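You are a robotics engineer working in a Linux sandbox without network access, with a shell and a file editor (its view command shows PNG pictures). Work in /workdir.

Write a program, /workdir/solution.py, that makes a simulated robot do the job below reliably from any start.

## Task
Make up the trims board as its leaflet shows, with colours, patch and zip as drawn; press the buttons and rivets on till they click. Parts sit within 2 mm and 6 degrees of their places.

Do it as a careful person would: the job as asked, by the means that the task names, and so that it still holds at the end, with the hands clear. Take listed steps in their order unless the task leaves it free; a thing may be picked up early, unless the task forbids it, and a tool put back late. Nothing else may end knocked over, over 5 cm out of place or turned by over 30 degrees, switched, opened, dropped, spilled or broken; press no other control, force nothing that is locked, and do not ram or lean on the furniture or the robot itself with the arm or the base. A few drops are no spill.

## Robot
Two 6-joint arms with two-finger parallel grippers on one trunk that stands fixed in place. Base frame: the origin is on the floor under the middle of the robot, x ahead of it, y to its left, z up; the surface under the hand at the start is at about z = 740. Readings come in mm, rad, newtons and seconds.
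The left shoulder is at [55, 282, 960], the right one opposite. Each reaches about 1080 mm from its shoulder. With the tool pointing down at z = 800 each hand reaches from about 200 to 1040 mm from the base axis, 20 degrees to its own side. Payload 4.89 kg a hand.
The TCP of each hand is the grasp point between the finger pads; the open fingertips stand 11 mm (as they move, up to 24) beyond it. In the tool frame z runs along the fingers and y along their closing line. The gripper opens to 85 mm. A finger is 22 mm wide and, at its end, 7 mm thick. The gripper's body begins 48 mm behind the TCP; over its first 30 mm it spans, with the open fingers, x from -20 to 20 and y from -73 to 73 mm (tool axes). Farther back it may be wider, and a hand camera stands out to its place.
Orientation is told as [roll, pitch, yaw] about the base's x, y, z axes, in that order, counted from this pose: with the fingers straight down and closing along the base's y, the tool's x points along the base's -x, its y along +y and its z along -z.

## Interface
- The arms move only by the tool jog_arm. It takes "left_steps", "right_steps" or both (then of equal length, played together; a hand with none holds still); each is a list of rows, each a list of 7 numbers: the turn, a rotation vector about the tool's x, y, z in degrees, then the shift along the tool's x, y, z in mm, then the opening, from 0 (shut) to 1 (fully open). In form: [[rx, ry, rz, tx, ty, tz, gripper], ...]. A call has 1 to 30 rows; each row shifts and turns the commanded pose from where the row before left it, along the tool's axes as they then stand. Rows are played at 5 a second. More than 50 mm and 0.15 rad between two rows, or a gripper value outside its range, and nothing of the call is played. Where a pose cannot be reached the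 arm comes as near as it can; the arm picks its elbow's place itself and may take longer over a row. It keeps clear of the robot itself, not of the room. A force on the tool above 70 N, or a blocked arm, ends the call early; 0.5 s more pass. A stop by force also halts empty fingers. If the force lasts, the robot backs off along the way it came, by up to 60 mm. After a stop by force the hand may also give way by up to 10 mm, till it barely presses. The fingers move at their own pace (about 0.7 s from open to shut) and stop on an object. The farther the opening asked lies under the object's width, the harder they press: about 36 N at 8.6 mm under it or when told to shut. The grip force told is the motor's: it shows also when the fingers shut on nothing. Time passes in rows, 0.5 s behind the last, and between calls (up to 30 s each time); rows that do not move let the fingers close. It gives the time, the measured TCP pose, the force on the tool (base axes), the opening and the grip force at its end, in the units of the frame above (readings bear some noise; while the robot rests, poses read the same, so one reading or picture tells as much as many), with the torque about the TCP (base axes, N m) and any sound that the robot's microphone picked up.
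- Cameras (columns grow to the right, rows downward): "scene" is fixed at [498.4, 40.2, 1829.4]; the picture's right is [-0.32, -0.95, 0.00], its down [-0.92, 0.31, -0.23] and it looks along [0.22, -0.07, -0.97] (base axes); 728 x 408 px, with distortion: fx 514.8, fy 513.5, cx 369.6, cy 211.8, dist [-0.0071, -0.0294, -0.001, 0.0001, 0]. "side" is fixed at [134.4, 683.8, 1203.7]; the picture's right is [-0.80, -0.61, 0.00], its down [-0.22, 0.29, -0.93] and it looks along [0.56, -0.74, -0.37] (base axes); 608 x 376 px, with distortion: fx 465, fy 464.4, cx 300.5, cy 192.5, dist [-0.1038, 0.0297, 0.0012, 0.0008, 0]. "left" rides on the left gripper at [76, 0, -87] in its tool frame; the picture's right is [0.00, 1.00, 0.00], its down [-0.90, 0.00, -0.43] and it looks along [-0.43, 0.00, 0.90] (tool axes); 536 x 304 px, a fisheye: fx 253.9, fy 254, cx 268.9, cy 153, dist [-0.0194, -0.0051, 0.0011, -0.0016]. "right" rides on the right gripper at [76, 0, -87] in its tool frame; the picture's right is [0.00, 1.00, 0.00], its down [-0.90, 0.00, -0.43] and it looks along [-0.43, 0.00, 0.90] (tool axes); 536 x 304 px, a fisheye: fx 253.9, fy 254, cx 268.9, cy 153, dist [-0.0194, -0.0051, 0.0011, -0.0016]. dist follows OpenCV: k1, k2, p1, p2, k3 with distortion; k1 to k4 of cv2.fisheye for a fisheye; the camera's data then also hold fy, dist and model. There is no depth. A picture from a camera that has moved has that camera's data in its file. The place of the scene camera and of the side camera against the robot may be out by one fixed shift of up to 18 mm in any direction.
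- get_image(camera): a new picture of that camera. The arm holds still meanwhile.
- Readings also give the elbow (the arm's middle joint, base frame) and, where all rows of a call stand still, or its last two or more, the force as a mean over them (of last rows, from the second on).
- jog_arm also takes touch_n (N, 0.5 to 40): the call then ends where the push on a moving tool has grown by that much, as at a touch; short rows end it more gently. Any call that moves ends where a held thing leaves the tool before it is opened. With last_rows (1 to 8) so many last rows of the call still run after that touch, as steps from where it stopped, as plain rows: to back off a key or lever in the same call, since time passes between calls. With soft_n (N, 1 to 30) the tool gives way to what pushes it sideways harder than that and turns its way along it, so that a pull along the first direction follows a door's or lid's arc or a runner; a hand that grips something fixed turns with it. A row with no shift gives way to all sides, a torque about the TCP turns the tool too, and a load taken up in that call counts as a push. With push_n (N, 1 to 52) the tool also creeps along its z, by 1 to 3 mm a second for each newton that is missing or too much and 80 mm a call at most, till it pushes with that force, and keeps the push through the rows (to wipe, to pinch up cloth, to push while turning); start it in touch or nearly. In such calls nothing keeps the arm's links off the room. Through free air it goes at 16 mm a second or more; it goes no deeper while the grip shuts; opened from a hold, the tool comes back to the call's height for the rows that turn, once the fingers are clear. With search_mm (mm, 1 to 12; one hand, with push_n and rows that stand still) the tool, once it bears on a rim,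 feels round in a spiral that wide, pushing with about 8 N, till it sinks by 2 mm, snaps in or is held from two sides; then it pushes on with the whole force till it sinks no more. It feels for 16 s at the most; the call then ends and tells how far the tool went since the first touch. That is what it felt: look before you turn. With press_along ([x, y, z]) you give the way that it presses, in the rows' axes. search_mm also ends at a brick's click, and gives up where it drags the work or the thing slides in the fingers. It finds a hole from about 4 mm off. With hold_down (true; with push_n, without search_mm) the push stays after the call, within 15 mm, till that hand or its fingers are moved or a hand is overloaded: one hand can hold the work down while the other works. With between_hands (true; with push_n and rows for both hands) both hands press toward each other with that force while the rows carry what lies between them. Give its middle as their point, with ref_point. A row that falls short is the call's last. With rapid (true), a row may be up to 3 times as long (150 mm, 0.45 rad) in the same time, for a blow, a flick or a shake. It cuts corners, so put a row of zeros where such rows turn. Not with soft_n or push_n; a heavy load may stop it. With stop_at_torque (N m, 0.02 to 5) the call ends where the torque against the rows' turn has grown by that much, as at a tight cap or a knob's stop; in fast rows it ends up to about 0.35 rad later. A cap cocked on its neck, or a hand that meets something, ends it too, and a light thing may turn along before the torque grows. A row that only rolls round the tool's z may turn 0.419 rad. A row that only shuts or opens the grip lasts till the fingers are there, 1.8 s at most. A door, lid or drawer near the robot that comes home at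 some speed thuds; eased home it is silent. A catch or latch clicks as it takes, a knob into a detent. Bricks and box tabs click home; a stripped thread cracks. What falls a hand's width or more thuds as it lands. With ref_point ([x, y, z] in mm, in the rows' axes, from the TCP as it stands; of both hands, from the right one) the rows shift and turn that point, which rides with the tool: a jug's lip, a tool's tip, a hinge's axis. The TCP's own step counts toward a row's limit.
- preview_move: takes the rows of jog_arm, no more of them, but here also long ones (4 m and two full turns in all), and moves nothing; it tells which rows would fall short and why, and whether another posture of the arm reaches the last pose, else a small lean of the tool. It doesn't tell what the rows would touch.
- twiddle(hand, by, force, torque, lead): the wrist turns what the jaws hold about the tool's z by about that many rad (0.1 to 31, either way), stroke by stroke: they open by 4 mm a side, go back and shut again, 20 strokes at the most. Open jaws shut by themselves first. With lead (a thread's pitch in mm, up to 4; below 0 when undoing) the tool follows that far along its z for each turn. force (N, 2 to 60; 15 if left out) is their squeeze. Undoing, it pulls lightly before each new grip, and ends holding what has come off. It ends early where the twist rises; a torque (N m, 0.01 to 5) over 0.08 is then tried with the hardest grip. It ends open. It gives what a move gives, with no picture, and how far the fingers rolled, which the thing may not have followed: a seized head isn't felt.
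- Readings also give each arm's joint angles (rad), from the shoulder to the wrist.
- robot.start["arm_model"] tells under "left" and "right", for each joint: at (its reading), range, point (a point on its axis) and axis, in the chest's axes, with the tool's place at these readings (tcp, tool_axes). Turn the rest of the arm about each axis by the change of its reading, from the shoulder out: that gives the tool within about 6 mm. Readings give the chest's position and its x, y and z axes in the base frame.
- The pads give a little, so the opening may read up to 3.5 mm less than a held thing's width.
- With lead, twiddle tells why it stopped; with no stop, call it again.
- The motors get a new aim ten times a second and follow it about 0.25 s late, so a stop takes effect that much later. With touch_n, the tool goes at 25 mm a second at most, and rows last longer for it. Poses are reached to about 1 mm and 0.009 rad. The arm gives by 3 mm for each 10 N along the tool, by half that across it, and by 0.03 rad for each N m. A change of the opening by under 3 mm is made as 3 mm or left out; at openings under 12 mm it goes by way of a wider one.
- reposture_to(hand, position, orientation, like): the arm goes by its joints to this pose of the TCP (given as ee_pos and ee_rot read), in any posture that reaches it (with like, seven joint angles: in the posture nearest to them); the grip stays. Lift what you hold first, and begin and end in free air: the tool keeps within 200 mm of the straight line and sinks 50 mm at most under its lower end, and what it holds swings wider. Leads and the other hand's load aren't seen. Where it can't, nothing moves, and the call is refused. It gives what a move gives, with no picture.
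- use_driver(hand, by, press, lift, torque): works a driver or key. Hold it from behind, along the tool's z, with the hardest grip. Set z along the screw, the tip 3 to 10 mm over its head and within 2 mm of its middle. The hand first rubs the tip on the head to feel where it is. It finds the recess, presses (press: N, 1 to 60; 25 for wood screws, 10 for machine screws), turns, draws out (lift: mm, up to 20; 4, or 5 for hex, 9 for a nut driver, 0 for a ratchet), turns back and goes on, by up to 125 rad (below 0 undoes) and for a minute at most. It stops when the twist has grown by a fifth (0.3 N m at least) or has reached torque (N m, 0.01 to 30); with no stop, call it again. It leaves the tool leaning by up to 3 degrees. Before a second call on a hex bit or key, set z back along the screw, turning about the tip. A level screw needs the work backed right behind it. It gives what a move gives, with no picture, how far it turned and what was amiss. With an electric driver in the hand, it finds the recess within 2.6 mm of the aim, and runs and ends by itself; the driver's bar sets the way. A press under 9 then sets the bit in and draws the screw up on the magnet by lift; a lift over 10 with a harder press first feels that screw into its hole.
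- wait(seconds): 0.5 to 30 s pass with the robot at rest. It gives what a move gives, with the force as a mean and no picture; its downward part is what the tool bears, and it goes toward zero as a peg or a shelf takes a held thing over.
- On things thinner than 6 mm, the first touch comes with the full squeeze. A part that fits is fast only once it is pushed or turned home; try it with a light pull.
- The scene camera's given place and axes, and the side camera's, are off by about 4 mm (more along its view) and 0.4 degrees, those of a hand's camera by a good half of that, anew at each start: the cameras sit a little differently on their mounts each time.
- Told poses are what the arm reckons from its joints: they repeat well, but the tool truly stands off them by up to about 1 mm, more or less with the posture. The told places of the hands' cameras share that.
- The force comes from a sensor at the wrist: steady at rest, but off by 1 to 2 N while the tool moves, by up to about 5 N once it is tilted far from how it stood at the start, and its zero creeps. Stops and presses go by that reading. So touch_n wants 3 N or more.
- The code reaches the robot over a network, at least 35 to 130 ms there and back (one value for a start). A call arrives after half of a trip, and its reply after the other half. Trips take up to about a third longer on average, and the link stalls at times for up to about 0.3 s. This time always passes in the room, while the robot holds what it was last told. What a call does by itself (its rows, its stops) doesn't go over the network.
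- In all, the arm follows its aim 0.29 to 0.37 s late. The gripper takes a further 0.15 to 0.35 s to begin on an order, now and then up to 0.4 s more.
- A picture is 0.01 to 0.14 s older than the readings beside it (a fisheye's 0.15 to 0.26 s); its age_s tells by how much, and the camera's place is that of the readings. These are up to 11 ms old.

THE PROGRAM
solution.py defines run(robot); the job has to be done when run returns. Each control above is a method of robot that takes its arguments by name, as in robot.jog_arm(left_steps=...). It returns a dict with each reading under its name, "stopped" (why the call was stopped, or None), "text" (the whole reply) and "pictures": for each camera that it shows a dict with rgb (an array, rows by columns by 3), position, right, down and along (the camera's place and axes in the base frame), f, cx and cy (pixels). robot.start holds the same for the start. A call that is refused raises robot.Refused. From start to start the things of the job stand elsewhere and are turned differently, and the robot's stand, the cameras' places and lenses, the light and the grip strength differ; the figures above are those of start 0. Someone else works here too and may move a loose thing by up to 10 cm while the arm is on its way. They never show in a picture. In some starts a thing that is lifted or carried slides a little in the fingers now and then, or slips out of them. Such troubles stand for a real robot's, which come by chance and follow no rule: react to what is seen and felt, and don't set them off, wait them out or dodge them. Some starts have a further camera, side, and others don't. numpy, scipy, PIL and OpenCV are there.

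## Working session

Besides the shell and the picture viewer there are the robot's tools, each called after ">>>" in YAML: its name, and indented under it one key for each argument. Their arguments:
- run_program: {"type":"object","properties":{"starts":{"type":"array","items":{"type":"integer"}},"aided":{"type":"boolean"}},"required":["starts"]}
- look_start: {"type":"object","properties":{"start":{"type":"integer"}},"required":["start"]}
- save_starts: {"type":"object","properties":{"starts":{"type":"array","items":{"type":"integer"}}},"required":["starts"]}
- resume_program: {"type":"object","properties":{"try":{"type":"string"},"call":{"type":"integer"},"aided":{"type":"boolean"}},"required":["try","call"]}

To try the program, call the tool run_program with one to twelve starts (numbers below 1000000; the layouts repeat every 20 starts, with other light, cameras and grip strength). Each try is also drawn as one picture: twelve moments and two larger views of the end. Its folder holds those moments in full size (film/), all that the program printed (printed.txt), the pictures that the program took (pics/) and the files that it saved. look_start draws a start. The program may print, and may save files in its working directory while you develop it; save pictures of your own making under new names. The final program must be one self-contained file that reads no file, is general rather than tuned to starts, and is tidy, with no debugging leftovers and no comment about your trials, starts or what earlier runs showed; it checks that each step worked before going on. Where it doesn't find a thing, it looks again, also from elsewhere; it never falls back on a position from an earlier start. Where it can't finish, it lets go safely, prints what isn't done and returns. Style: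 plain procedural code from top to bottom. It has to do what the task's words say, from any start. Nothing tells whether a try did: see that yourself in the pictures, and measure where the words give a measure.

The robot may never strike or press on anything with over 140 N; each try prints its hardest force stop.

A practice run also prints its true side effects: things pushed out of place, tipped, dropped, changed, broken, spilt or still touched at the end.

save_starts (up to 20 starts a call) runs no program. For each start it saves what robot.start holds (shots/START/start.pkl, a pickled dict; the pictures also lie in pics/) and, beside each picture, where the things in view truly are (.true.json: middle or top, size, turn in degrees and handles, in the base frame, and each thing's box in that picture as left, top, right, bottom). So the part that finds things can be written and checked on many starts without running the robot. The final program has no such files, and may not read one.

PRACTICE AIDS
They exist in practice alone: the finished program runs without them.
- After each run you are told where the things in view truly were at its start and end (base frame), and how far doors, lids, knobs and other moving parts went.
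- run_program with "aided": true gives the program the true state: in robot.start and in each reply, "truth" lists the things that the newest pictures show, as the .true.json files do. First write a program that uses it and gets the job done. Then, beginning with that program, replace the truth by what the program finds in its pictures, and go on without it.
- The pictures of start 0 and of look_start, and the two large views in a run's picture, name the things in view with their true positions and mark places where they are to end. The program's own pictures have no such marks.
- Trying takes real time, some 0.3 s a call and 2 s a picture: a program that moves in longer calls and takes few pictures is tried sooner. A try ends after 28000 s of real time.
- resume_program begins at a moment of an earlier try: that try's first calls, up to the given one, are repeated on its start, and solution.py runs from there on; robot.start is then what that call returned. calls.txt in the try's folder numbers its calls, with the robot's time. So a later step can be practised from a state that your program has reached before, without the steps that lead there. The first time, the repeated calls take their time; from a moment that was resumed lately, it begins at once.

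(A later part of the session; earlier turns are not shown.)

```bash
cd /workdir && cat src/b_vision.py
```

```text
# ---------------------------------------------------------------- pictures

def camera_pose(picture):
    pose = pose_at(picture['position'])
    pose[:3, :3] = Rotation.from_matrix(np.c_[picture['right'], picture['down'], picture['along']]).as_matrix()
    return pose


def project(view, points):
    """Pixels of points that are given in the frame of a hand's fisheye camera."""
    off_axis = np.hypot(points[..., 0], points[..., 1]) + 1e-9
    angle = np.arctan2(off_axis, points[..., 2])
    scale = angle * np.polyval([*view['dist'][::-1], 1], np.minimum(angle, 1.4) ** 2) / off_axis
    return points[..., :2] * scale[..., None] * (view['f'], view['fy']) + (view['cx'], view['cy'])


def sample(image, pixels):
    return map_coordinates(image, [pixels[..., 1], pixels[..., 0]], order=1, mode='nearest')


def masked(view, solids):
    """The view without the pixels that some convex solids, given by their corners, hide."""
    hidden = np.zeros(view['clear'].shape, np.uint8)
    for corners in solids:
        inside = np.linspace(corners[:, None], corners[None, :], 5).reshape(-1, 3)
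        pixels = project(view, transform(inv(view['camera']), inside))
        cv2.fillConvexPoly(hidden, cv2.convexHull(pixels.astype(np.int32)), 1)
    return dict(view, clear=view['clear'] * (1 - cv2.dilate(hidden, np.ones((7, 7), np.uint8))))


def finger_solids(tool, gap):
    pad, tip = gap / 2, fingertip(gap)
    finger = (11, ((pad, tip), (pad + 7, tip), (pad + 14, tip - 40), (pad, tip - 40)))
    knuckle = (20, ((pad + 3, tip - 36), (pad + 30, tip - 36), (pad + 38, tip - 45),
                    (75, -65), (75, -80), (5, -75), (5, -55)))
    return [transform(tool, [(x, side * y, z) for x in (-width, width) for y, z in profile])
            for side in (1, -1) for width, profile in (finger, knuckle)]


def tones_of(rgb):
    logs = np.log(rgb + 12)
    return np.stack([logs[..., 0] - logs[..., 1], logs[..., 2] - logs[..., 1], np.log(rgb.mean(-1) + 12)], -1)


def table_colour(picture):
    """The camera's colour cast: the commonest greyish colour in front of the robot."""
    points = grid(np.arange(450, 800, 7), np.arange(-350, 350, 7), TABLE)
    pixels = project(picture, transform(inv(camera_pose(picture)), points))
    smooth = cv2.GaussianBlur(picture['rgb'].astype(float), (0, 0), 1.5)
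    colours = np.stack([sample(smooth[..., channel], pixels) for channel in range(3)], -1)
    colours = colours[colours[:, 1] > 0.6 * np.median(colours[:, 1])]
    hues, middle = tones_of(colours)[:, :2], np.zeros(2)
    for spread in (0.4, 0.25, 0.15, 0.08):
        distance = norm(hues - middle, axis=1)
        near = distance < max(spread, np.percentile(distance, 10))
        middle = np.median(hues[near], axis=0)
    colour = np.median(colours[near], axis=0)
    return colour / colour[1]


def prepare(hand, picture):
    """A view: the picture with its camera's corrected pose, its tones and its clear pixels."""
    state = hands[hand]
    view = dict(picture, camera=camera_pose(picture) @ state['mount'], tool=state['pose'], maps={})
    rows, columns = np.indices(picture['rgb'].shape[:2])
    view['clear'] = 1.0 * (np.hypot(columns - view['cx'], rows - view['cy']) < view['f'])
    view['clear'][:3] = view['clear'][-3:] = 0
    smooth = cv2.GaussianBlur(picture['rgb'].astype(float), (0, 0), 0.7)
    view['balanced'] = smooth / state['cast']
    view['light'] = cv2.GaussianBlur((picture['rgb'] / state['cast'] / 255) ** 2.2, (0, 0), 0.7)
    tones = tones_of(view['balanced'])
    tones[smooth.min(-1) > 232, :2] = (0.06, -0.1)      # overexposed pixels count as off-white
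    brightness = tones[..., 2] + 0.34 * (tones[..., 1] > 0.15)
    view = masked(view, finger_solids(state['pose'], state['gap']))
    tones[..., 2] -= np.percentile(brightness[view['clear'] > 0], 60)
    view['maps']['hole'] = np.minimum(cv2.morphologyEx(tones[..., 2], cv2.MORPH_BLACKHAT, np.ones((17, 17))) / 0.6, 1)
    return dict(view, tones=tones)


def likeness(view, colour):
    """For each pixel, from 0 to 1, how like that colour it is."""
    if colour not in view['maps']:
        ranges = [TONES[each] for each in (GROUND if colour == 'ground' else [colour])]
        misses = [(view['tones'] - np.clip(view['tones'], low, high)) / soft for low, high, soft in ranges]
        view['maps'][colour] = np.exp(-(np.square(misses) @ (1, 1, 0.1)).min(0))
    return view['maps'][colour]


# ---------------------------------------------------------------- finding things by colour

def table_area(views):
    """Two corners of the part of the table that lies before the leaflets, or None."""
    xs, ys = np.arange(450, 1150, 2), np.arange(-800, 801, 10)
    rising = compared = bare = seen = 0
    for view in views:
        pixels = project(view, transform(inv(view['camera']), grid(xs, ys, TABLE))).reshape(len(xs), -1, 2)
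        light, clear = sample(view['tones'][..., 2], pixels), sample(view['clear'], pixels)
        paper = sample(likeness(view, 'white'), pixels) * (light > 0)
        both = clear[6:] * clear[:-6] * (abs(ys) < 350)
        rising = rising + (both * paper[6:] * np.clip((light[6:] - light[:-6]) / 0.2, 0, 1)).sum(1)
        compared = compared + both.sum(1)
        bare, seen = bare + clear * sample(likeness(view, 'table'), pixels), seen + clear
    step = rising / np.maximum(compared, 30)
    foot = xs[4 + np.argmax(step > 0.7 * step.max())]
    across = ys[bare[xs < foot].sum(0) > 0.4 * seen[xs < foot].sum(0) + 5]
    if step.max() < 0.25 or len(across) < 5:
        return None
    return np.array([(foot - 480, across.min()), (foot, across.max())], float)


def marks(name, pose):
    """What tells a thing: groups of (colour, share of the points that show it, points).

    A share of 0 stands for points that must not show it. Points with normals count only where
    they face the camera. The first group looks alike at any yaw.
    """
    kind, colour = KIND[name], COLOUR[name]
    if kind == 'board':
        return [('blue', 1, np.r_[circle(40, 0)[0], circle(80, 0)[0]]),
                ('blue', 1, rectangle(-125, 125, -85, 85, 0, 4)[0]),
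                ('blue', 0, rectangle(-138, 138, -98, 98, -5, 4)[0]),
                ('white', 1, rectangle(57, 119, 27, 75, 0, 2)[0])]
    if kind == 'zip':
        return [('red', 1, circle(2, 6, 4)[0] + (-39, 0, 0)),
                ('blue', 0.9, grid((-20, 5, 30, 58), (-9, 9), 2)),
                ('cream', 0.9, grid((-76, -69, 69, 76), (-10, 10), 1.5))]
    if kind == 'patch':
        return [('red', 0.8, circle(1, 1.5, 4)[0] + (0, -17, 0)),
                ('red', 1, grid(np.linspace(-27, 27, 8), -17, 1.5)),
                ('red', 0, rectangle(-34, 34, -24, -10, 1.5, 3)[0]),
                ('tan', 0.9, grid((-32, -16, 0, 16, 32), (-7, 4, 21), 1.5))]
    if kind == 'spool' and is_tumbled(pose):
        around = np.r_[grid(0, (-23, 23), (-18, 0, 18)), grid(0, (-9, 9), (-38, 38))]
        thread = np.r_[circle(13, -18)[0], circle(13, 18)[0]]
        outward = [each / norm(each, axis=1)[:, None] for each in (around + (25, 0, 0), thread * (1, 1, 0))]
        return [(colour, 1, np.r_[grid(10, (-7, 7), (-7, 7)), grid(12, 0, (-10, 0, 10))]),
                (colour, 1, thread, outward[1]), (colour, 0, around, outward[0]), ('ground', 0.8, around, outward[0])]
    if kind == 'spool':
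        end = np.r_[circle(8, 27.5, 6)[0], circle(12.5, 27.5)[0]]
        return [('cream', 1, end), ('hole', 0, end), ('hole', 0.8, circle(1, 27.5, 4)[0]),
                (colour, 0.8, *circle(13, 10)), (colour, 0.7, *circle(12, -3))]
    radius, _, top = HALF[kind]
    if colour == 'silver' and pose[2, 3] < TRAY + 2:
        colour = 'white'    # only this narrower range tells silver from the grey table
    head = np.r_[circle(0.3 * radius, top, 4)[0], circle(0.7 * radius, top - 1, 8)[0]]
    around = circle(radius + 5, 0)[0] @ pose[:3, :3] + (0, 0, (top - 1) * pose[2, 2] ** 2)
    body = [circle(2, 1, 4)[0], head, circle(3, 1 - top, 4)[0]] if has_heading(name, pose) else [head]
    return [*((colour, 1, points) for points in body), (colour, 0, around), ('ground', 0.9, around)]


def match(views, groups, poses, benefit=0):
    """For each of many poses, from 0 to 1, how well the views show those marks there.

    Marks that are out of sight count as missing, or, with the benefit of the doubt, as shown.
    """
    score, turns = np.ones(len(poses)), poses[:, :3, :3].transpose(0, 2, 1)
    for colour, share, points, *normals in groups:
        shown = seen = 0
        for view in views:
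            rays = points @ turns + poses[:, None, :3, 3] - view['camera'][:3, 3]
            pixels, distance = project(view, rays @ view['camera'][:3, :3]), norm(rays, axis=2)
            weight = sample(view['clear'], pixels) * np.minimum(350 / distance, 1) ** 5
            if normals:
                weight *= 3 * ((normals[0] @ turns * rays).sum(2) < -0.15 * distance)
            shown = shown + (weight * sample(likeness(view, colour), pixels)).mean(1)
            seen = seen + weight.mean(1)
        shown = (shown + benefit * share * np.maximum(0.08 - seen, 0)) / np.maximum(seen, 0.08)
        score *= np.minimum(shown / share, 1) if share else (1 - shown) ** 2
    return score


def spread_about(pose, anchor, spots, yaws):
    """Copies of the pose with its anchor point on each spot, turned by each yaw."""
    poses = np.tile([pose_at(turn=(0, 0, yaw)) @ pose for yaw in yaws], (len(spots), 1, 1))
    poses[:, :2, 3] = np.repeat(spots[:, :2], len(yaws), axis=0) - poses[:, :2, :3] @ anchor
    return poses


def resting_poses(name):
    """How a thing can be at rest, each as (the level under it, pose), the likeliest first."""
    kind = KIND[name]
    if kind == 'board':
        return [(TABLE, pose_at((0, 0, BOARD)))]
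    rests = [(TRAY, pose_at((0, 0, HOLDER[kind] + HALF[kind][2])))]
    rests += [(level, pose_at((0, 0, level + height), (0, -tilt, 0)))
              for tilt, height in ((0, HALF[kind][2]), *TUMBLED.get(kind, ()))
              for level in (TABLE, TRAY, BOARD) if tilt or level != HOLDER[kind]]
    return sorted(rests, key=lambda rest: oddness(name, rest[1]))


def oddness(name, pose):
    """How much better than at a usual place a thing has to show at this pose to be believed."""
    kind = KIND[name]
    if kind == 'board':
        return 0
    if kind == 'spool':
        return 0.08 * (pose[2, 3] > (TABLE + 19 if is_tumbled(pose) else TRAY + 30))
    if is_tumbled(pose):
        return 0.18 if has_heading(name, pose) else 0.12
    return 0.08 * (is_askew(pose) or abs(pose[2, 3] - HOLDER[kind] - HALF[kind][2]) > 1.5)


def search(views, name, rest, low, high, taken):
    """The few best places for a thing that rests so, between two corners, each as (score, pose)."""
    kind, groups = KIND[name], marks(name, rest)
    anchor = groups[0][2].mean(0)
    turn = 0 if not has_heading(name, rest) else 15 if kind in TUMBLED else 6
    step = {'board': 8.0, 'spool': 6.0}.get(kind, 3.0) if turn else 3.0
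    spots = grid(np.arange(low[0], high[0], step), np.arange(low[1], high[1], step), 0)
    for centre, radius in taken:
        spots = spots[norm(spots[:, :2] - centre[:2], axis=1) > radius]
    colour, share, points = groups[0]
    for probe in (points[:1], points):
        first = match(views, [(colour, share, probe)], spread_about(rest, anchor, spots, [0]))
        spots = spots[np.argsort(-first)[:1 + np.sum(first > 0.3 * first.max())]]
    poses = spread_about(rest, anchor, spots[:1000] if turn else spots, np.arange(0, 360, turn or 360))
    scores, found = match(views, groups, poses), []
    while len(found) < 3 and scores.max() > 0.12:
        best = poses[scores.argmax()]
        scores[norm(poses[:, :2, 3] - best[:2, 3], axis=1) < 15 + 3 * step] = 0
        for shrink in (0.6, 0.4, 0.25, 0.15):
            offsets = shrink * np.array([0, -1, 1, -2, 2])
            nearby = spread_about(best, np.zeros(3), best[:3, 3] + grid(step * offsets, step * offsets, 0),
                                  turn * offsets if turn else [0])
            finer = match(views, groups, nearby)
            best = nearby[finer.argmax()]
        found.append((finer.max(), best))
    return found


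# ---------------------------------------------------------------- measuring things by their edges

def silhouette(rim, bottom, top, eye):
    """The stretches of a prism's two rims that bound it as seen from the eye."""
    points, normals = rim
    facing = ((eye - points) * normals).sum(1) > 0
    upper, lower = facing != (eye[2] > top), facing != (eye[2] < bottom)
    return (np.r_[points[upper] + (0, 0, top), points[lower] + (0, 0, bottom)],
            np.r_[normals[upper], normals[lower]])


def spool_rims(colour, eye):
    """The rims of a spool that show well: of its near end, and where its thread or its body ends."""
    points, normals = circle(1, 0, 48)
    facing = normals @ eye / (norm(eye[:2]) + 1e-9)
    rims = []
    for end in (-1, 1):
        steep = (end * eye[2] - 27.5) / (norm(eye[:2]) + 1e-9)
        arcs = []
        if steep > (0 if colour == 'white' else 0.4):
            arcs.append((16, 27.5, facing * norm(eye[:2]) < 16))
        if steep > 0.6:
            rims.append(circle(3.5, end * 27.5))
        if norm(eye[:2]) > 45 and colour != 'white':
            arcs.append((16 if steep > 0 else 14.4, 23.9, facing > 0.4))
        if norm(eye[:2]) > 30 and steep <= 0 and (colour == 'white' or norm(eye) < 155):
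            arcs.append((16, 27.5, facing > 0.4))
        rims += [(points[shown] * radius + (0, 0, end * z), normals[shown]) for radius, z, shown in arcs]
    return rims


def stud_rims(kind, eye):
    """The rims of a button or a rivet: of its head, and of its hole or its shank where they show."""
    (radius, _, top), (upper, lower) = HALF[kind], HEAD[kind]
    steep = eye[2] / (norm(eye[:2]) + 1e-9)
    if steep < -1:
        return [circle(radius - 0.1, top - lower + 0.4, 48), circle(2, -top)]
    points, normals = silhouette(circle(radius - 0.2, 0, 48), top - lower, top - upper, eye)
    if steep > 0.9:
        return [(points, normals)]
    toward_shank = eye * (1, 1, 0) / norm(eye[:2]) * np.sign(steep)
    free = normals @ toward_shank < 0.8
    end, outward = circle(4.3, -top, 24)
    shown = outward @ toward_shank > 0.4
    return [(points[free], normals[free]), (end[shown], outward[shown])]


def outline(name, eye):
    """The edges of a thing as seen from the eye, in its own frame: points and directions."""
    kind = KIND[name]
    if kind == 'board':
        rims = [rectangle(52, 124, 22, 80, 0.2, 12),
                silhouette(rectangle(-130, 130, -90, 90, 0, 12), -13.5, -1.7, eye)]
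    elif kind == 'zip':
        rims = [rectangle(-64, 64, -13, 13, 2.3), silhouette(rectangle(-80, 80, -16, 16, 0, 14), -1.5, 1.5, eye)]
    elif kind == 'patch':
        rims = [rectangle(-30, 30, -20, -14, 1.6, 6), silhouette(rectangle(-36, 36, -25, 25, 0, 14), -1.5, 1.5, eye)]
    elif kind == 'spool':
        rims = spool_rims(COLOUR[name], eye)
    else:
        rims = stud_rims(kind, eye)
    points, normals = (np.concatenate(column) for column in zip(*rims))
    directions = np.cross((0, 0, 1), normals)
    if kind == 'spool' and norm(eye[:2]) > 45:
        angles = np.arctan2(eye[1], eye[0]) + np.array([-1, 1]) * np.arccos(15 / norm(eye[:2]))
        radius = 14.6 if COLOUR[name] == 'white' else 15.4
        flanks = np.concatenate([grid(radius * np.cos(a), radius * np.sin(a), range(-18, 19, 3)) for a in angles])
        points, directions = np.r_[points, flanks], np.r_[directions, np.tile((0, 0, 1), (len(flanks), 1))]
    return points, directions


def find_edges(view, name, to_camera, reach):
    """Where the outline's points show, within reach pixels: (points, pixels, normals, found)."""
    points, directions = outline(name, inv(to_camera)[:3, 3])
    pixels = project(view, transform(to_camera, points))
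    along = project(view, transform(to_camera, points + 0.1 * directions)) - pixels
    normals = along[:, ::-1] * (1, -1) / norm(along, axis=1)[:, None]
    offsets = np.arange(-reach - 1.5, reach + 1.6, 0.5)
    lines = pixels[:, None] + offsets[:, None] * normals[:, None]
    profile = np.stack([sample(view['light'][..., channel], lines) for channel in range(3)], -1)
    profile /= 2.2 * (profile.mean(1, keepdims=True) + 0.02)
    profile = profile @ np.array([(1, -1, 0), (0, -1, 1), (0.15, 0.15, 0.15)]).T
    slope, offsets = norm(profile[:, 4:] - profile[:, :-4], axis=2), offsets[2:-2]
    peaks = (slope[:, 1:-1] >= slope[:, :-2]) & (slope[:, 1:-1] > slope[:, 2:])
    rating = peaks * slope[:, 1:-1] * np.exp(-0.5 * (offsets[1:-1] / reach) ** 2)
    row, best = np.arange(len(points)), rating.argmax(1) + 1
    offset = offsets[best] + 0.5 * vertex(slope[row, best - 1], slope[row, best], slope[row, best + 1])
    edge = pixels + offset[:, None] * normals
    seen = sample(view['clear'], pixels) * sample(view['clear'], edge) > 0.99
    return points[seen], edge[seen], normals[seen], 1.0 * (rating.max(1) > 0.035)[seen]


def vertex(before, peak, after):
    """Where a parabola through three equally spaced values has its top."""
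    return np.clip(0.5 * (before - after) / np.minimum(before - 2 * peak + after, -1e-9), -1, 1)


def find_pins(view, to_camera, reach):
    """Where the board's bare pegs, pins and tacks show, each as two edges at right angles."""
    blueness = np.maximum(view['balanced'][..., 2] - view['balanced'][..., 0], -10).astype(np.float32)
    covered = [LEAFLET[name][2] + HALF[KIND[name]] for name in fitted]
    found = []
    for x, y, radius, height in PINS:
        axis = grid(x, y, (0, height / 2, height))
        ends = project(view, transform(to_camera, axis))
        if sample(view['clear'], ends).min() < 1 or any(abs(x - c[0]) < c[3] and y == c[1] for c in covered):
            continue
        width = radius * view['f'] / norm(transform(to_camera, axis[1]))
        shaft = ends[2] - ends[0]
        size = int(abs(shaft).max() / 2 + width + 6)
        spots = np.stack(np.meshgrid(*[np.arange(-size, size + 1)] * 2), -1) + ends[1].round() - ends[0]
        distance = norm(spots - np.clip(spots @ shaft / (shaft @ shaft + 1e-9), 0, 1)[..., None] * shaft, axis=2)
        shape, window = erf((width - distance) / 1.7) + erf((width + distance) / 1.7), distance < width + 4
        shape = (0.5 * (shape[window].mean() - shape) * window).astype(np.float32)
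        area = cv2.getRectSubPix(blueness, (2 * (size + reach) + 1,) * 2, tuple(ends[1].round()))
        fit = cv2.matchTemplate(area, shape, cv2.TM_CCORR) / (shape ** 2).sum()
        row, column = np.unravel_index(fit.argmax(), fit.shape)
        if 0 < min(row, column) and max(row, column) < 2 * reach and fit.max() > 15:
            shift = column + vertex(*fit[row, column - 1:column + 2]), row + vertex(*fit[row - 1:row + 2, column])
            found.append((axis[[1, 1]], np.tile(ends[1] + shift - reach, (2, 1)), np.eye(2), np.full(2, 6.0)))
    return found


def measure(views, name, pose, slack, reaches=(5, 3, 2), mount_slack=(0,) * 6):
    """Lay a thing's outline on the edges in the views.

    slack tells how far the pose may be off (shift and turn along the base axes), mount_slack
    the same of the camera on its hand. Gives the pose, the share of the outline that lies on
    an edge, and the camera's correction.
    """
    scale = np.r_[slack, mount_slack]

    def to_camera(view, change):
        step = change * scale
        return inv(view['camera'] @ pose_at(step[6:9], step[9:])) @ nudged(pose, step[:3], step[3:6])

    def misses(change):
        return np.concatenate([((project(view, transform(to_camera(view, change), points)) - pixels) * normals).sum(1)
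                               for view, (points, pixels, normals, _) in zip(views, edges)])

    change, free = np.zeros(12), np.flatnonzero(scale)
    for reach in reaches:
        edges = []
        for view in views:
            found = [find_edges(view, name, to_camera(view, change), reach)]
            if name == 'board':
                found += find_pins(view, to_camera(view, change), reach)
            edges.append([np.concatenate(column) for column in zip(*found)])
        trust = np.concatenate([found[3] for found in edges])
        if len(trust) < 8:
            return pose, 0.0, np.eye(4)
        for tolerance in np.linspace(reach, 0.25 * reach, 5):
            miss = misses(change)
            slopes = np.stack([misses(change + 0.01 * np.eye(12)[i]) - miss for i in free], 1) / 0.01
            weighted = slopes.T * trust / (1 + (miss / tolerance) ** 2) ** 2
            change[free] -= np.linalg.solve(weighted @ slopes + np.eye(len(free)), weighted @ miss + change[free])
    step = change * scale
    share = np.mean((trust > 0) & (abs(misses(change)) < 0.6 * reaches[-1]))
    return nudged(pose, step[:3], step[3:6]), share, pose_at(step[6:9], step[9:])


def sight(view, pose):
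    """How well a view shows a spot: the clearer and the nearer, the better."""
    points = transform(inv(view['camera']), circle(15, 0)[0] + pose[:3, 3])
    return sample(view['clear'], project(view, points)).mean() / norm(points[0]) ** 2


def settle(views, name, pose):
    """Measure a resting thing in the best views: (pose, share). It may lie propped on something."""
    kind = KIND[name]
    views = sorted(views, key=lambda view: -sight(view, pose))[:3]
    yaw, tilt = 8 * has_heading(name, pose), 8 * (kind in CARDS)
    level, propped = (3, 3, 0, 0, 0, yaw), (4, 4, 4, tilt, tilt, yaw)
    tries = [(0, pose, level, (3, 2)), (0, pose, level, (7, 4, 2))]
    if kind in TUMBLED and yaw:
        turns = range(30, 360, 30) if kind in HEAD else (-15, 15)
        tries += [(0, nudged(pose, turn=(0, 0, turn)), level, (6, 4, 2)) for turn in turns]
    elif len(views) > 1 and kind in (*CARDS, *HEAD):
        tries.append((0.1, pose, propped, (8, 6, 4, 2)))
    best = pose, 0.0
    for doubt, start, slack, reaches in tries:
        if best[1] < 0.92:
            found, share, _ = measure(views, name, start, slack, reaches)
            if share - doubt > best[1] and (kind in CARDS or found[2, 3] > pose[2, 3] - 2):
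                best = found, share - doubt
    return best


def fits_ground(views, name, pose, level):
    """From 0 to 1, how well the ground round a part agrees with the level that it is to rest on."""
    if KIND[name] not in TUMBLED:
        return 1.0
    if level == BOARD or over_board(pose):
        return float(level == BOARD and over_board(pose))
    ring = circle(HALF[KIND[name]][0] + (18 if has_heading(name, pose) else 6), 0, 24)[0]
    spot = pose_at((*pose[:2, 3], level))
    return 0.6 + 0.4 * match(views, [('table' if level == TABLE else 'wood', 0.2, ring)], spot[None])[0]


def taken_spots(name):
    """Where a round part is not looked for, as something else is there: (middle, radius) each."""
    spots = [(pose[:3, 3], HALF[KIND[other]][0] + 4) for other, pose in places.items()
             if other != name and KIND[other] in TUMBLED]
    if COLOUR[name] == 'silver':
        spots += [(middle, 18) for middle in transform(places['board'], grid((66, 88, 110), (38, 64), 0))]
    if COLOUR[name] == 'white' and 'zip' in places:
        spots += [(middle, 20) for middle in transform(places['zip'], grid((-64, 64), 0, 0))]
    return spots if KIND[name] in TUMBLED else []


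def rate(views, name, pose, benefit=0):
    """Measure a thing near a pose: (how well it shows there, up to about 0.9; its pose)."""
    pose, share = settle(views, name, pose)
    score = match(views, marks(name, pose), pose[None], benefit)[0]
    return min(score, 0.8) ** 0.5 * share, pose


def find(views, name, low, high):
    """The likeliest pose of a thing between two corners, or None if nothing there is like it."""
    last, best_rating, best = places.get(name), 0.3, None
    if last is not None:
        rating, pose = rate(views, name, last, benefit=0.8)
        if rating > best_rating:
            best_rating, best = rating - oddness(name, pose), pose
        else:
            last = None
    for level, rest in resting_poses(name):
        if best_rating < min(0.76, 0.85 - oddness(name, rest)):
            for score, pose in search(views, name, rest, low, high, taken_spots(name)):
                ground = fits_ground(views, name, pose, level)
                if score * ground > 0.2:
                    rating, pose = rate(views, name, pose)
                    elsewhere = last is not None and norm(pose[:2, 3] - last[:2, 3]) > 20
                    rating = rating * ground ** 0.5 - oddness(name, pose) - 0.2 * elsewhere
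                    if rating > best_rating:
                        best_rating, best = rating, pose
    return best
```

```bash
cd /workdir && cat build.py harness.py h_which.py h_drop.py; ls runs | tail -30
```

```text
import glob,sys
src=''.join(open(f).read() for f in sorted(glob.glob('/workdir/src/[a-z]_*.py'))).rstrip()+'\n'
open('/workdir/sol.py','w').write(src)
if len(sys.argv)>1:
    open('/workdir/solution.py','w').write(src+('' if sys.argv[1]=='final' else '\n\n'+'\n'.join(open(a).read() for a in sys.argv[1:])))
# ======================= development harness =======================
import pickle, time, traceback, sys
np.set_printoptions(suppress=True, precision=1, linewidth=200)
LOG=[]; H={'truth':{}, 't':0, 'stack':[]}
TN={'board':'trims board','zip':'zip card','patch':'waist patch','rivet':'patch rivet','button':'tack button','spool':'sample spool'}
OUT=open('dev.txt','w')
def say(*a): print('%6.1f'%H['t'],*a,file=OUT,flush=True)
def wrap(n,after=None,before=None):
    f=globals()[n]
    def g(*a,**k):
        H['stack'].append(n)
        try:
            b=before(*a,**k) if before else None
            r=f(*a,**k)
        except Trouble as e:
            if not getattr(e,'said',0) and str(e)!='practice': say('TROUBLE',n,e,'pic',len(LOG)-1);e.said=1
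            raise
        finally: H['stack'].pop()
        if after: after(r,b,*a,**k)
        return r
    globals()[n]=g
class Spy:
    def __init__(s,r): s.r=r;s.start=r.start;s.Refused=r.Refused
    def get_image(s,**k):
        r=s.r.get_image(**k);H['now']=r.get('truth') or []
        for t in H['now']:
            key=(t['name'],tuple(t['centre']))
            held=[st['pose']@st['load'][1] for st in hands.values() if st['load']]
            if not any(k[0]==key[0] and norm(np.subtract(k[1],key[1]))<2.5 for k in H['truth']) and not any(norm(p[:3,3]-key[1])<25 for p in held):
                H['truth'][key]=t
                if H.get('go') and t['name'] in TN.values(): say('   new place',t['name'],t['centre'],t['yaw'],t['tilt'])
        return r
    def jog_arm(s,**k):
        r=s.r.jog_arm(**k);H['t']=r['t']
        t=[l[:100] for l in r['text'].split('\n') if not l.startswith(('t:','left_','right_','chest','left joints','right joints','taken','stops so'))]
        t=[l[:60] for l in t if not l.startswith('heard') and not('as much as' in l and H['stack'][-2] in('set_down','thread_on','pick'))]
        if t: say('   ',H['stack'][-2:],t)
        return r
def a_prepare(v,b,hand,p):
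    st=hands[hand];LOG.append(dict(pic={k:x for k,x in p.items() if k!='rgb'},png=cv2.imencode('.png',p['rgb'])[1],hand=hand,state={k:st[k] for k in('mount','cast','pose','gap','load','shoulder')},places=dict(places),fitted=set(fitted),truth=H.get('now'),stack=list(H['stack']),name=H.get('name'),t=H['t'],area=room.get('area'),trays=room.get('trays')))
def tr(name,pose):
    c=[t for t in H.get('now',[]) if t['name']==TN[KIND[name]]]
    if not c: return ''
    t=min(c,key=lambda t:norm(t['centre']-pose[:3,3]));return f"true-est {t['centre']-pose[:3,3]} z {t['centre'][2]} tilt {t['tilt']}"
def a_measure(r,b,views,name,*a,**k): H['share']=r[1];H['meas']=r[0]
def b_fit(name,*a,**k): H['name']=name;H['go']=1;say('==',name)
def a_load(r,b,hand,view):
    n,h=hands[hand]['load'];d=inv(b)@h
    if norm(d[:3,3])>1.2 or H['share']<.5:say('  load pic',len(LOG)-1,'slip',d[:3,3],turn_between(np.eye(4),d),'sh %.2f'%H['share'],tr(n,view['tool']@h))
def a_board(r,b,views):
    if not r or H['share']<.85 or norm(places['board'][:2,3]-b[:2,3])>1.5: say('  board',r,places['board'][:2,3]-b[:2,3],'%.2f'%turn_between(b,places['board'])[2],'sh %.2f'%H['share'])
def a_thread(r,b,hand,name,seat,*a,**k):
    if not r or norm(hands[hand]['pose'][:2,3]-seat[:2,3])>1: say('  thread',r,'err',hands[hand]['pose'][:3,3]-seat[:3,3],turn_between(seat,hands[hand]['pose']),'F',push(hand))
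def a_check(r,b,hand,name,*a,**k):
    if H['share']<.7: say('  check pic',len(LOG)-1,(H['meas'][:3,3]-destination(name)[:3,3])@hands[hand]['pose'][:3,:3],turn_between(destination(name),H['meas']),'sh %.2f'%H['share'],tr(name,destination(name)))
def a_approach(r,b,name,*a): say('  approach pic',len(LOG)-1,r[0],attitude(r[0],r[2]).round(),tr(name,places[name]))
def a_move(r,b,hand,goal,*a,**k):
    if H['stack'][-1:]==['press_home'] and 'gap' not in k and push(hand)[2]>32: say('    press z %.1f'%hands[hand]['pose'][2,3],'F',push(hand))
def a_survey(r,b,names,*a,**k):
    o=[]
    for n in names:
        if n not in places: o.append(n+' MISSING');continue
        c=[t for t in H['truth'].values() if t['name']==TN[KIND[n]]]
        e=min([norm(t['centre']-places[n][:3,3]-(0,0,{'board':7,'zip':3}.get(n,0))) for t in c],default=0)
        if e>3:o.append(f'{n} off {e:.0f}')
    if o: say('survey pic',len(LOG)-1,o)
wrap('prepare',a_prepare);wrap('measure',a_measure);wrap('settle',a_measure);wrap('fit',None,b_fit);wrap('measure_load',a_load,lambda h,v:hands[h]['load'][1]);wrap('measure_board',a_board,lambda v:places['board'])
wrap('thread_on',a_thread);wrap('check_place',a_check);wrap('approach',a_approach);wrap('move',a_move);wrap('survey',a_survey)
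wrap('set_gap',lambda r,b,h,g:say('  gap',hands[h]['gap'],'tip z %.1f'%hand_corners(hands[h]['pose'],hands[h]['gap'])[:,2].min(),'F',push(h)) if H['stack'][-1:]==['pick'] and (push(h)[2]>3 or abs(hands[h]['gap']-2*HALF[KIND[H['name']]][1])>1.5) else None)
wrap('pick',None);wrap('calibrate',lambda r,b,h:say('calibrated',h,'%.2f'%H['share']) if H['share']<.95 else 0)
for n in('press_home','line_up','put_on','fetch','check_all','close_views','look_at_place'):wrap(n)
wrap('slide_free',lambda r,b,n:say('  SLID',b[:3,3],places[n][:3,3]),lambda n:places[n])
wrap('set_down',lambda r,b,h:say('  set down',b,places[b][:3,3]),lambda h:hands[h]['load'][0])
wrap('is_seated',lambda r,b,v,n:None if r or H['share']<.3 else say('  NOT seated',n,'sh %.2f'%H['share'],'pic',len(LOG)-1))
wrap('find_nearby',lambda r,b,v,n:say('  nearby moved %.1f'%r,'pic',len(LOG)-1,tr(n,places[n]),'zz %.2f'%places[n][2,2]) if r>4 else None)
real_run=run
def run(robot):
    try: real_run(Spy(robot))
    except Exception: say(traceback.format_exc());print('CRASH')
    say('END cpu %.0f'%time.process_time(),'pics',len(LOG),sorted(set(LEAFLET)-fitted));pickle.dump(LOG,open('log.pkl','wb'))
DROP=set(LEAFLET)
_fit=fit
def fit(name,*a,**k):
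    if KIND[name] not in HEAD: _fit(name,*a,**k)
def check_all(): pass
# practice of recovery: the harness itself lets each chosen part go once on its way
_line_up=line_up;DROPPED=set()
def line_up(hand,name):
    if name in DROPPED or name not in DROP: return _line_up(hand,name)
    DROPPED.add(name);st=hands[hand];rng=np.random.default_rng(int(abs(st['pose'][0,3])*100))
    a=raised(hand,st['aim']);move(hand,a)
    d=(destination(name)[:3,3]-a[:3,3])*(1,1,0);f=rng.uniform(.05,.95)
    move(hand,within_reach(hand,nudged(a,d*max(0,f-40/norm(d)))))
    st['load']=None
    move(hand,within_reach(hand,nudged(a,d*f+20*d/norm(d))),gap=open_gap(name),step=20,rest=3)
    say('  LET GO');raise Trouble('practice')
010_start0
010_start5
011_start0
011_start1
011_start2
011_start3
011_start4
011_start5
012_start0
012_start17
012_start3
013_start6
013_start7
013_start8
013_start9
014_start1
014_start5
015_start10
015_start13
015_start17
015_start8
016_start10
016_start13
016_start17
016_start8
017_start10
017_start17
018_start11
018_start14
018_start19
```

```bash
cd /workdir && python3 build.py harness.py h_which.py h_drop.py && python3 -c "import ast;ast.parse(open('solution.py').read())"
```

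```text
(no output)
```

>>> run_program:
  starts: [11,14,12]
  aided: true

```text
start 11: the program ran to its end; ended at 804 s after 427 calls; force stops 0; side effects: none; picture: runs/019_start11/film.png
truly, at the start (base frame, mm): trims board middle [693.0, 31.0, 761.0], turned -112.0 degrees; sample spool middle [583.0, -273.0, 755.0], turned -90.0 degrees; sample spool middle [586.0, -167.0, 755.0], turned -94.0 degrees; sample spool middle [820.0, -356.0, 775.0], turned -162.0 degrees; waist patch middle [646.0, 287.0, 758.0], turned -89.0 degrees; zip card middle [687.0, -271.0, 761.0], turned -87.0 degrees; tack button middle [740.0, 313.0, 761.0], turned -89.0 degrees; tack button middle [739.0, 413.0, 761.0], turned -89.0 degrees; tack button middle [741.0, 263.0, 761.0], turned -89.0 degrees; tack button middle [739.0, 363.0, 761.0], turned -89.0 degrees; patch rivet middle [644.0, 412.0, 759.0], turned -89.0 degrees; patch rivet middle [644.0, 367.0, 759.0], turned -89.0 degrees; spool board middle [732.0, -268.0, 750.0], turned -87.0 degrees; button board middle [685.0, 337.0, 749.0], turned -89.0 degrees; trims board leaflet middle [954.0, -195.0, 873.0], turned -90.0 degrees; tension bar leaflet middle [954.0, 245.0, 873.0], turned -90.0 degrees
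truly, at the end (base frame, mm): 
Looking again: practice.
Looking again: practice.
Looking again: the patch is nowhere to be seen.
Looking again: the patch is nowhere to be seen.
Looking again: the patch is nowhere to be seen.
Looking again: the patch is nowhere to be seen.
Looking again: the patch is nowhere to be seen.
Looking again: the patch is nowhere to be seen.
Looking again: the patch is nowhere to be seen.
Stopped: the patch could not be put on.
Not done: patch, first rivet, second rivet, gold button, silver button, black button, red button, yellow spool, white spool, green spool

start 14: the program ran to its end; ended at 787 s after 421 calls; force stops 0; side effects: none; picture: runs/019_start14/film.png
truly, at the start (base frame, mm): trims board middle [677.0, -30.0, 761.0], turned -178.0 degrees; sample spool middle [824.0, -338.0, 775.0], turned 175.0 degrees; sample spool middle [636.0, -165.0, 755.0], turned -178.0 degrees; sample spool middle [766.0, -450.0, 755.0], turned 9.0 degrees; waist patch middle [666.0, 207.0, 758.0], turned -98.0 degrees; zip card middle [685.0, -300.0, 761.0], turned -90.0 degrees; tack button middle [764.0, 218.0, 761.0], turned -98.0 degrees; tack button middle [778.0, 317.0, 761.0], turned -98.0 degrees; tack button middle [756.0, 168.0, 761.0], turned -98.0 degrees; tack button middle [771.0, 267.0, 761.0], turned -98.0 degrees; patch rivet middle [684.0, 331.0, 759.0], turned -98.0 degrees; patch rivet middle [678.0, 286.0, 759.0], turned -98.0 degrees; spool board middle [730.0, -300.0, 750.0], turned -90.0 degrees; trims board leaflet middle [954.0, -245.0, 873.0], turned -90.0 degrees; button board middle [713.0, 251.0, 749.0], turned -98.0 degrees
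truly, at the end (base frame, mm): trims board middle [677.0, -30.0, 761.0], turned -178.0 degrees; sample spool middle [778.0, -84.0, 781.0], turned 167.0 degrees; sample spool middle [719.0, -86.0, 781.0], turned 51.0 degrees; sample spool middle [662.0, -88.0, 781.0], turned -165.0 degrees; waist patch middle [588.0, 11.0, 755.0], turned -178.0 degrees; zip card middle [718.0, -27.0, 758.0], turned -178.0 degrees; tack button middle [762.0, 217.0, 761.0], turned -99.0 degrees; tack button middle [778.0, 316.0, 761.0], turned -99.0 degrees; tack button middle [755.0, 168.0, 761.0], turned -99.0 degrees; tack button middle [770.0, 267.0, 761.0], turned -99.0 degrees; patch rivet middle [684.0, 331.0, 759.0], turned -99.0 degrees; patch rivet middle [677.0, 286.0, 759.0], turned -99.0 degrees; spool board middle [730.0, -300.0, 750.0], turned -90.0 degrees; button board middle [712.0, 250.0, 749.0], turned -99.0 degrees
Looking again: practice.
Looking again: practice.
Looking again: practice.
Looking again: practice.
Looking again: practice.
Not done: first rivet, second rivet, gold button, silver button, black button, red button

start 12: the program ran to its end; ended at 941 s after 486 calls; force stops 0; side effects: none; picture: runs/019_start12/film.png
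truly, at the start (base frame, mm): trims board middle [806.0, -17.0, 761.0], turned 87.0 degrees; sample spool middle [921.0, -430.0, 755.0], turned 6.0 degrees; sample spool middle [861.0, -214.0, 775.0], turned -84.0 degrees; sample spool middle [726.0, -296.0, 775.0], turned 83.0 degrees; waist patch middle [722.0, 221.0, 758.0], turned -101.0 degrees; zip card middle [773.0, -289.0, 761.0], turned -84.0 degrees; tack button middle [820.0, 226.0, 761.0], turned -101.0 degrees; tack button middle [840.0, 324.0, 761.0], turned -101.0 degrees; tack button middle [810.0, 177.0, 761.0], turned -101.0 degrees; tack button middle [830.0, 275.0, 761.0], turned -101.0 degrees; patch rivet middle [747.0, 343.0, 759.0], turned -101.0 degrees; patch rivet middle [738.0, 299.0, 759.0], turned -101.0 degrees; button board middle [771.0, 262.0, 749.0], turned -101.0 degrees; spool board middle [818.0, -284.0, 750.0], turned -84.0 degrees
truly, at the end (base frame, mm): trims board middle [806.0, -17.0, 761.0], turned 87.0 degrees; sample spool middle [745.0, -111.0, 781.0], turned -118.0 degrees; sample spool middle [747.0, -53.0, 781.0], turned 154.0 degrees; sample spool middle [750.0, 4.0, 781.0], turned 56.0 degrees; waist patch middle [855.0, 68.0, 755.0], turned 87.0 degrees; zip card middle [806.0, -57.0, 758.0], turned 87.0 degrees; tack button middle [821.0, 226.0, 761.0], turned -101.0 degrees; tack button middle [841.0, 324.0, 761.0], turned -101.0 degrees; tack button middle [812.0, 177.0, 761.0], turned -101.0 degrees; tack button middle [831.0, 275.0, 761.0], turned -101.0 degrees; patch rivet middle [748.0, 343.0, 759.0], turned -101.0 degrees; patch rivet middle [739.0, 299.0, 759.0], turned -101.0 degrees
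Looking again: practice.
Looking again: practice.
Looking again: practice.
Looking again: the right hand lost its part.
Looking again: practice.
Looking again: the right hand lost its part.
Looking again: the green spool is not where it was.
Not done: first rivet, second rivet, gold button, silver button, black button, red button
```

```bash
cd /workdir; for s in 11 14 12; do echo "--- $s"; cut -c1-190 runs/019_start$s/dev.txt; done
```

```text
--- 11
  54.9 == zip
  79.7   approach pic 15 right [ 0.  0. 94.] true-est [0.1 0.4 2.5] z 761.0 tilt 0
  90.4   LET GO
  98.8    new place zip card [688.0, -244.0, 761.0] -86.0 0
 150.2   approach pic 26 right [ 0.  0. 94.] true-est [0.4 0.1 2.5] z 761.0 tilt 0
 176.2    new place zip card [707.0, 69.0, 758.0] -112.0 0
 176.2 == patch
 192.4   approach pic 31 left [  0.   0. -89.] true-est [ 0.1  0.4 -0.5] z 758.0 tilt 0
 204.3   LET GO
 292.7 survey pic 50 ['patch MISSING']
 380.2 survey pic 69 ['patch MISSING']
 461.2 survey pic 88 ['patch MISSING']
 541.7 survey pic 107 ['patch MISSING']
 624.6 survey pic 126 ['patch MISSING']
 711.1 survey pic 145 ['patch MISSING']
 800.4 survey pic 164 ['patch MISSING']
 800.4 TROUBLE fit the patch could not be put on pic 164
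 804.0 END cpu 191 pics 165 ['black button', 'first rivet', 'gold button', 'green spool', 'patch', 'red button', 'second rivet', 'silver button', 'white spool', 'yellow spool']
--- 14
  52.8 == zip
  85.3   approach pic 15 right [ 0.  0. 90.] true-est [ 0.4 -0.2  2.5] z 761.0 tilt 0
  95.2   LET GO
  98.8    new place zip card [687.0, -280.0, 761.0] -90.0 0
 154.5   approach pic 26 right [ 0.  0. 90.] true-est [ 0.1 -0.3  2.5] z 761.0 tilt 0
 180.2    new place zip card [718.0, -27.0, 758.0] -178.0 0
 180.2 == patch
 196.7   approach pic 31 left [  0.   0. -99.] true-est [-0.6 -0.2 -0.5] z 758.0 tilt 0
 206.6   LET GO
 210.5    new place waist patch [654.0, 168.0, 752.0] -86.0 16
 283.1   approach pic 46 left [  0.  -0. -87.] true-est [-0.3 -0.1 -0.9] z 752.0 tilt 16
 305.8   set down patch [522.3 179.8 741.5]
 310.5    new place waist patch [522.0, 180.0, 741.0] -87.0 0
 324.4   approach pic 50 left [  0.   0. -87.] true-est [-0.  -0.2 -0.5] z 741.0 tilt 0
 351.2    new place waist patch [588.0, 11.0, 755.0] -178.0 0
 351.2 == yellow spool
 365.2   approach pic 55 right [0. 0. 0.] true-est [ 0.1 -0.3 -0.5] z 775.0 tilt 0
 376.3   LET GO
 378.1    new place sample spool [819.0, -309.0, 775.0] -174.0 0
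 433.2   approach pic 66 right [0. 0. 0.] true-est [-0.3 -0.8 -0.5] z 775.0 tilt 0
 460.3    new place sample spool [778.0, -84.0, 781.0] 167.0 0
 460.3 == white spool
 471.7   approach pic 71 right [-25.  -1. -88.] true-est [-0.5 -0.4 -0.3] z 755.0 tilt 90
 495.7   set down white spool [ 561.8 -199.6  767.5]
 502.0    new place sample spool [562.0, -200.0, 767.0] -115.0 0
 506.4   approach pic 73 right [0. 0. 3.] true-est [ 0.3 -0.5 -0.5] z 767.0 tilt 0
 517.7   LET GO
 519.6    new place sample spool [682.0, -173.0, 755.0] 124.0 90
 574.0   approach pic 84 right [ -10.   15. -146.] true-est [ 0.2 -0.5 -0.3] z 755.0 tilt 90
 599.0   set down white spool [ 561.8 -200.5  767.5]
 615.1   approach pic 88 right [0. 0. 1.] true-est [ 0.3 -0.1 -0.5] z 767.0 tilt 0
 642.3    new place sample spool [719.0, -86.0, 781.0] 51.0 0
 642.3 == green spool
 653.2   approach pic 93 right [-25.  -4. -81.] true-est [ 0.2  0.1 -0.3] z 755.0 tilt 90
 677.9   set down green spool [ 562.2 -380.1  767.5]
 685.0    new place sample spool [562.0, -380.0, 767.0] -26.0 180
 689.4   approach pic 95 right [0. 0. 4.] true-est [-0.1 -0.3 -0.5] z 767.0 tilt 180
 700.3   LET GO
 702.6    new place sample spool [580.0, -332.0, 767.0] -37.0 180
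 752.2   approach pic 110 right [ 0.  0. -0.] true-est [ 0.  -0.4 -0.5] z 767.0 tilt 180
 757.1   gap 30.4 tip z 773.0 F [ 0.  -0.2  0. ]
 782.3    new place sample spool [662.0, -88.0, 781.0] -165.0 180
 787.3 END cpu 127 pics 114 ['black button', 'first rivet', 'gold button', 'red button', 'second rivet', 'silver button']
--- 12
  55.3 == zip
  81.8   approach pic 15 right [-8. -1. 96.] true-est [0.2 0.  2.5] z 761.0 tilt 0
  92.9   LET GO
  97.0    new place zip card [809.0, -123.0, 765.0] -82.0 25
 159.0   approach pic 26 right [  0.   0. -81.] true-est [1.  0.6 2.8] z 765.0 tilt 25
 164.3   gap 30.0 tip z 754.8 F [-0.8 -0.8  1.8]
 182.7   set down zip [ 598.2 -129.5  741.5]
 187.1    new place zip card [597.0, -129.0, 744.0] -81.0 0
 201.4   approach pic 30 right [ 0.  0. 99.] true-est [0.3 0.4 2.5] z 744.0 tilt 0
 231.3    new place zip card [806.0, -57.0, 758.0] 87.0 0
 231.3 == patch
 247.5   approach pic 35 left [   0.    0. -102.] true-est [ 1.   2.  -0.5] z 758.0 tilt 0
 257.8   LET GO
 261.7    new place waist patch [729.0, 212.0, 758.0] -107.0 0
 340.0   approach pic 50 left [   0.    0. -107.] true-est [ 0.3  0.8 -0.5] z 758.0 tilt 0
 369.5    new place waist patch [855.0, 68.0, 755.0] 87.0 0
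 369.5 == yellow spool
 385.6   approach pic 55 right [-25.  -3. -84.] true-est [ 0.6  0.  -0.3] z 755.0 tilt 90
 410.4   set down yellow spool [ 658.8 -370.3  767.5]
 422.4   approach pic 57 right [0. 0. 0.] 
 435.0   LET GO
 436.7    new place sample spool [653.0, -178.0, 755.0] 142.0 90
 484.6   approach pic 68 right [ 20. -15.  52.] true-est [ 0.3 -0.2 -0.3] z 755.0 tilt 90
 511.5   set down yellow spool [ 558.7 -189.2  767.5]
 517.9    new place sample spool [559.0, -189.0, 767.0] -6.0 180
 527.7   approach pic 72 right [ 0.  0. -0.] true-est [ 0.1  0.2 -0.5] z 767.0 tilt 180
 557.2    new place sample spool [745.0, -111.0, 781.0] -118.0 180
 557.2 == white spool
 567.6   approach pic 77 right [0. 0. 0.] true-est [ 0.4  0.4 -0.5] z 775.0 tilt 0
 576.1     ['put_on', 'move'] ['stopped in row 2 (right hand): the held thing left the tool;']
 576.1 TROUBLE move the right hand lost its part pic 77
 597.5 survey pic 84 ['white spool off 3']
 629.9   approach pic 88 right [0. 0. 0.] true-est [-0.3 -0.4 -0.5] z 775.0 tilt 0
 660.1    new place sample spool [747.0, -53.0, 781.0] 154.0 0
 660.1 == green spool
 671.0   approach pic 93 right [0. 0. 0.] true-est [-0.3 -0.1 -0.5] z 775.0 tilt 0
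 683.7   LET GO
 693.4    new place sample spool [739.0, -142.0, 781.0] 78.0 0
 743.9   approach pic 108 right [ 0.  0. 80.] true-est [-0.2  0.  -0.5] z 781.0 tilt 0
 752.6     ['line_up', 'move'] ['stopped in row 2 (right hand): the held thing left the tool;']
 752.6 TROUBLE move the right hand lost its part pic 108
 761.3    new place sample spool [743.0, -181.0, 761.0] 39.0 77
 781.1 survey pic 115 ['green spool off 6']
 802.8 TROUBLE find_nearby the green spool is not where it was pic 119
 832.2 survey pic 126 ['green spool off 4']
 855.4   nearby moved 5.5 pic 130 true-est [ 0.9 -7.8  5.7] z 761.0 tilt 77 zz 0.00
 861.7   approach pic 130 right [25.  2. 94.] true-est [ 0.6 -1.8 -2.3] z 761.0 tilt 77
 889.2   set down green spool [ 638.1 -189.3  767.5]
 895.4    new place sample spool [639.0, -165.0, 767.0] -81.0 0
 899.7   nearby moved 24.6 pic 133 true-est [ 0.1 -0.2 -0.5] z 767.0 tilt 0 zz 1.00
 905.2   approach pic 134 right [ 0.  0. -0.] true-est [-0.  -0.2 -0.5] z 767.0 tilt 0
 935.5    new place sample spool [750.0, 4.0, 781.0] 56.0 0
 940.9 END cpu 135 pics 138 ['black button', 'first rivet', 'gold button', 'red button', 'second rivet', 'silver button']
```

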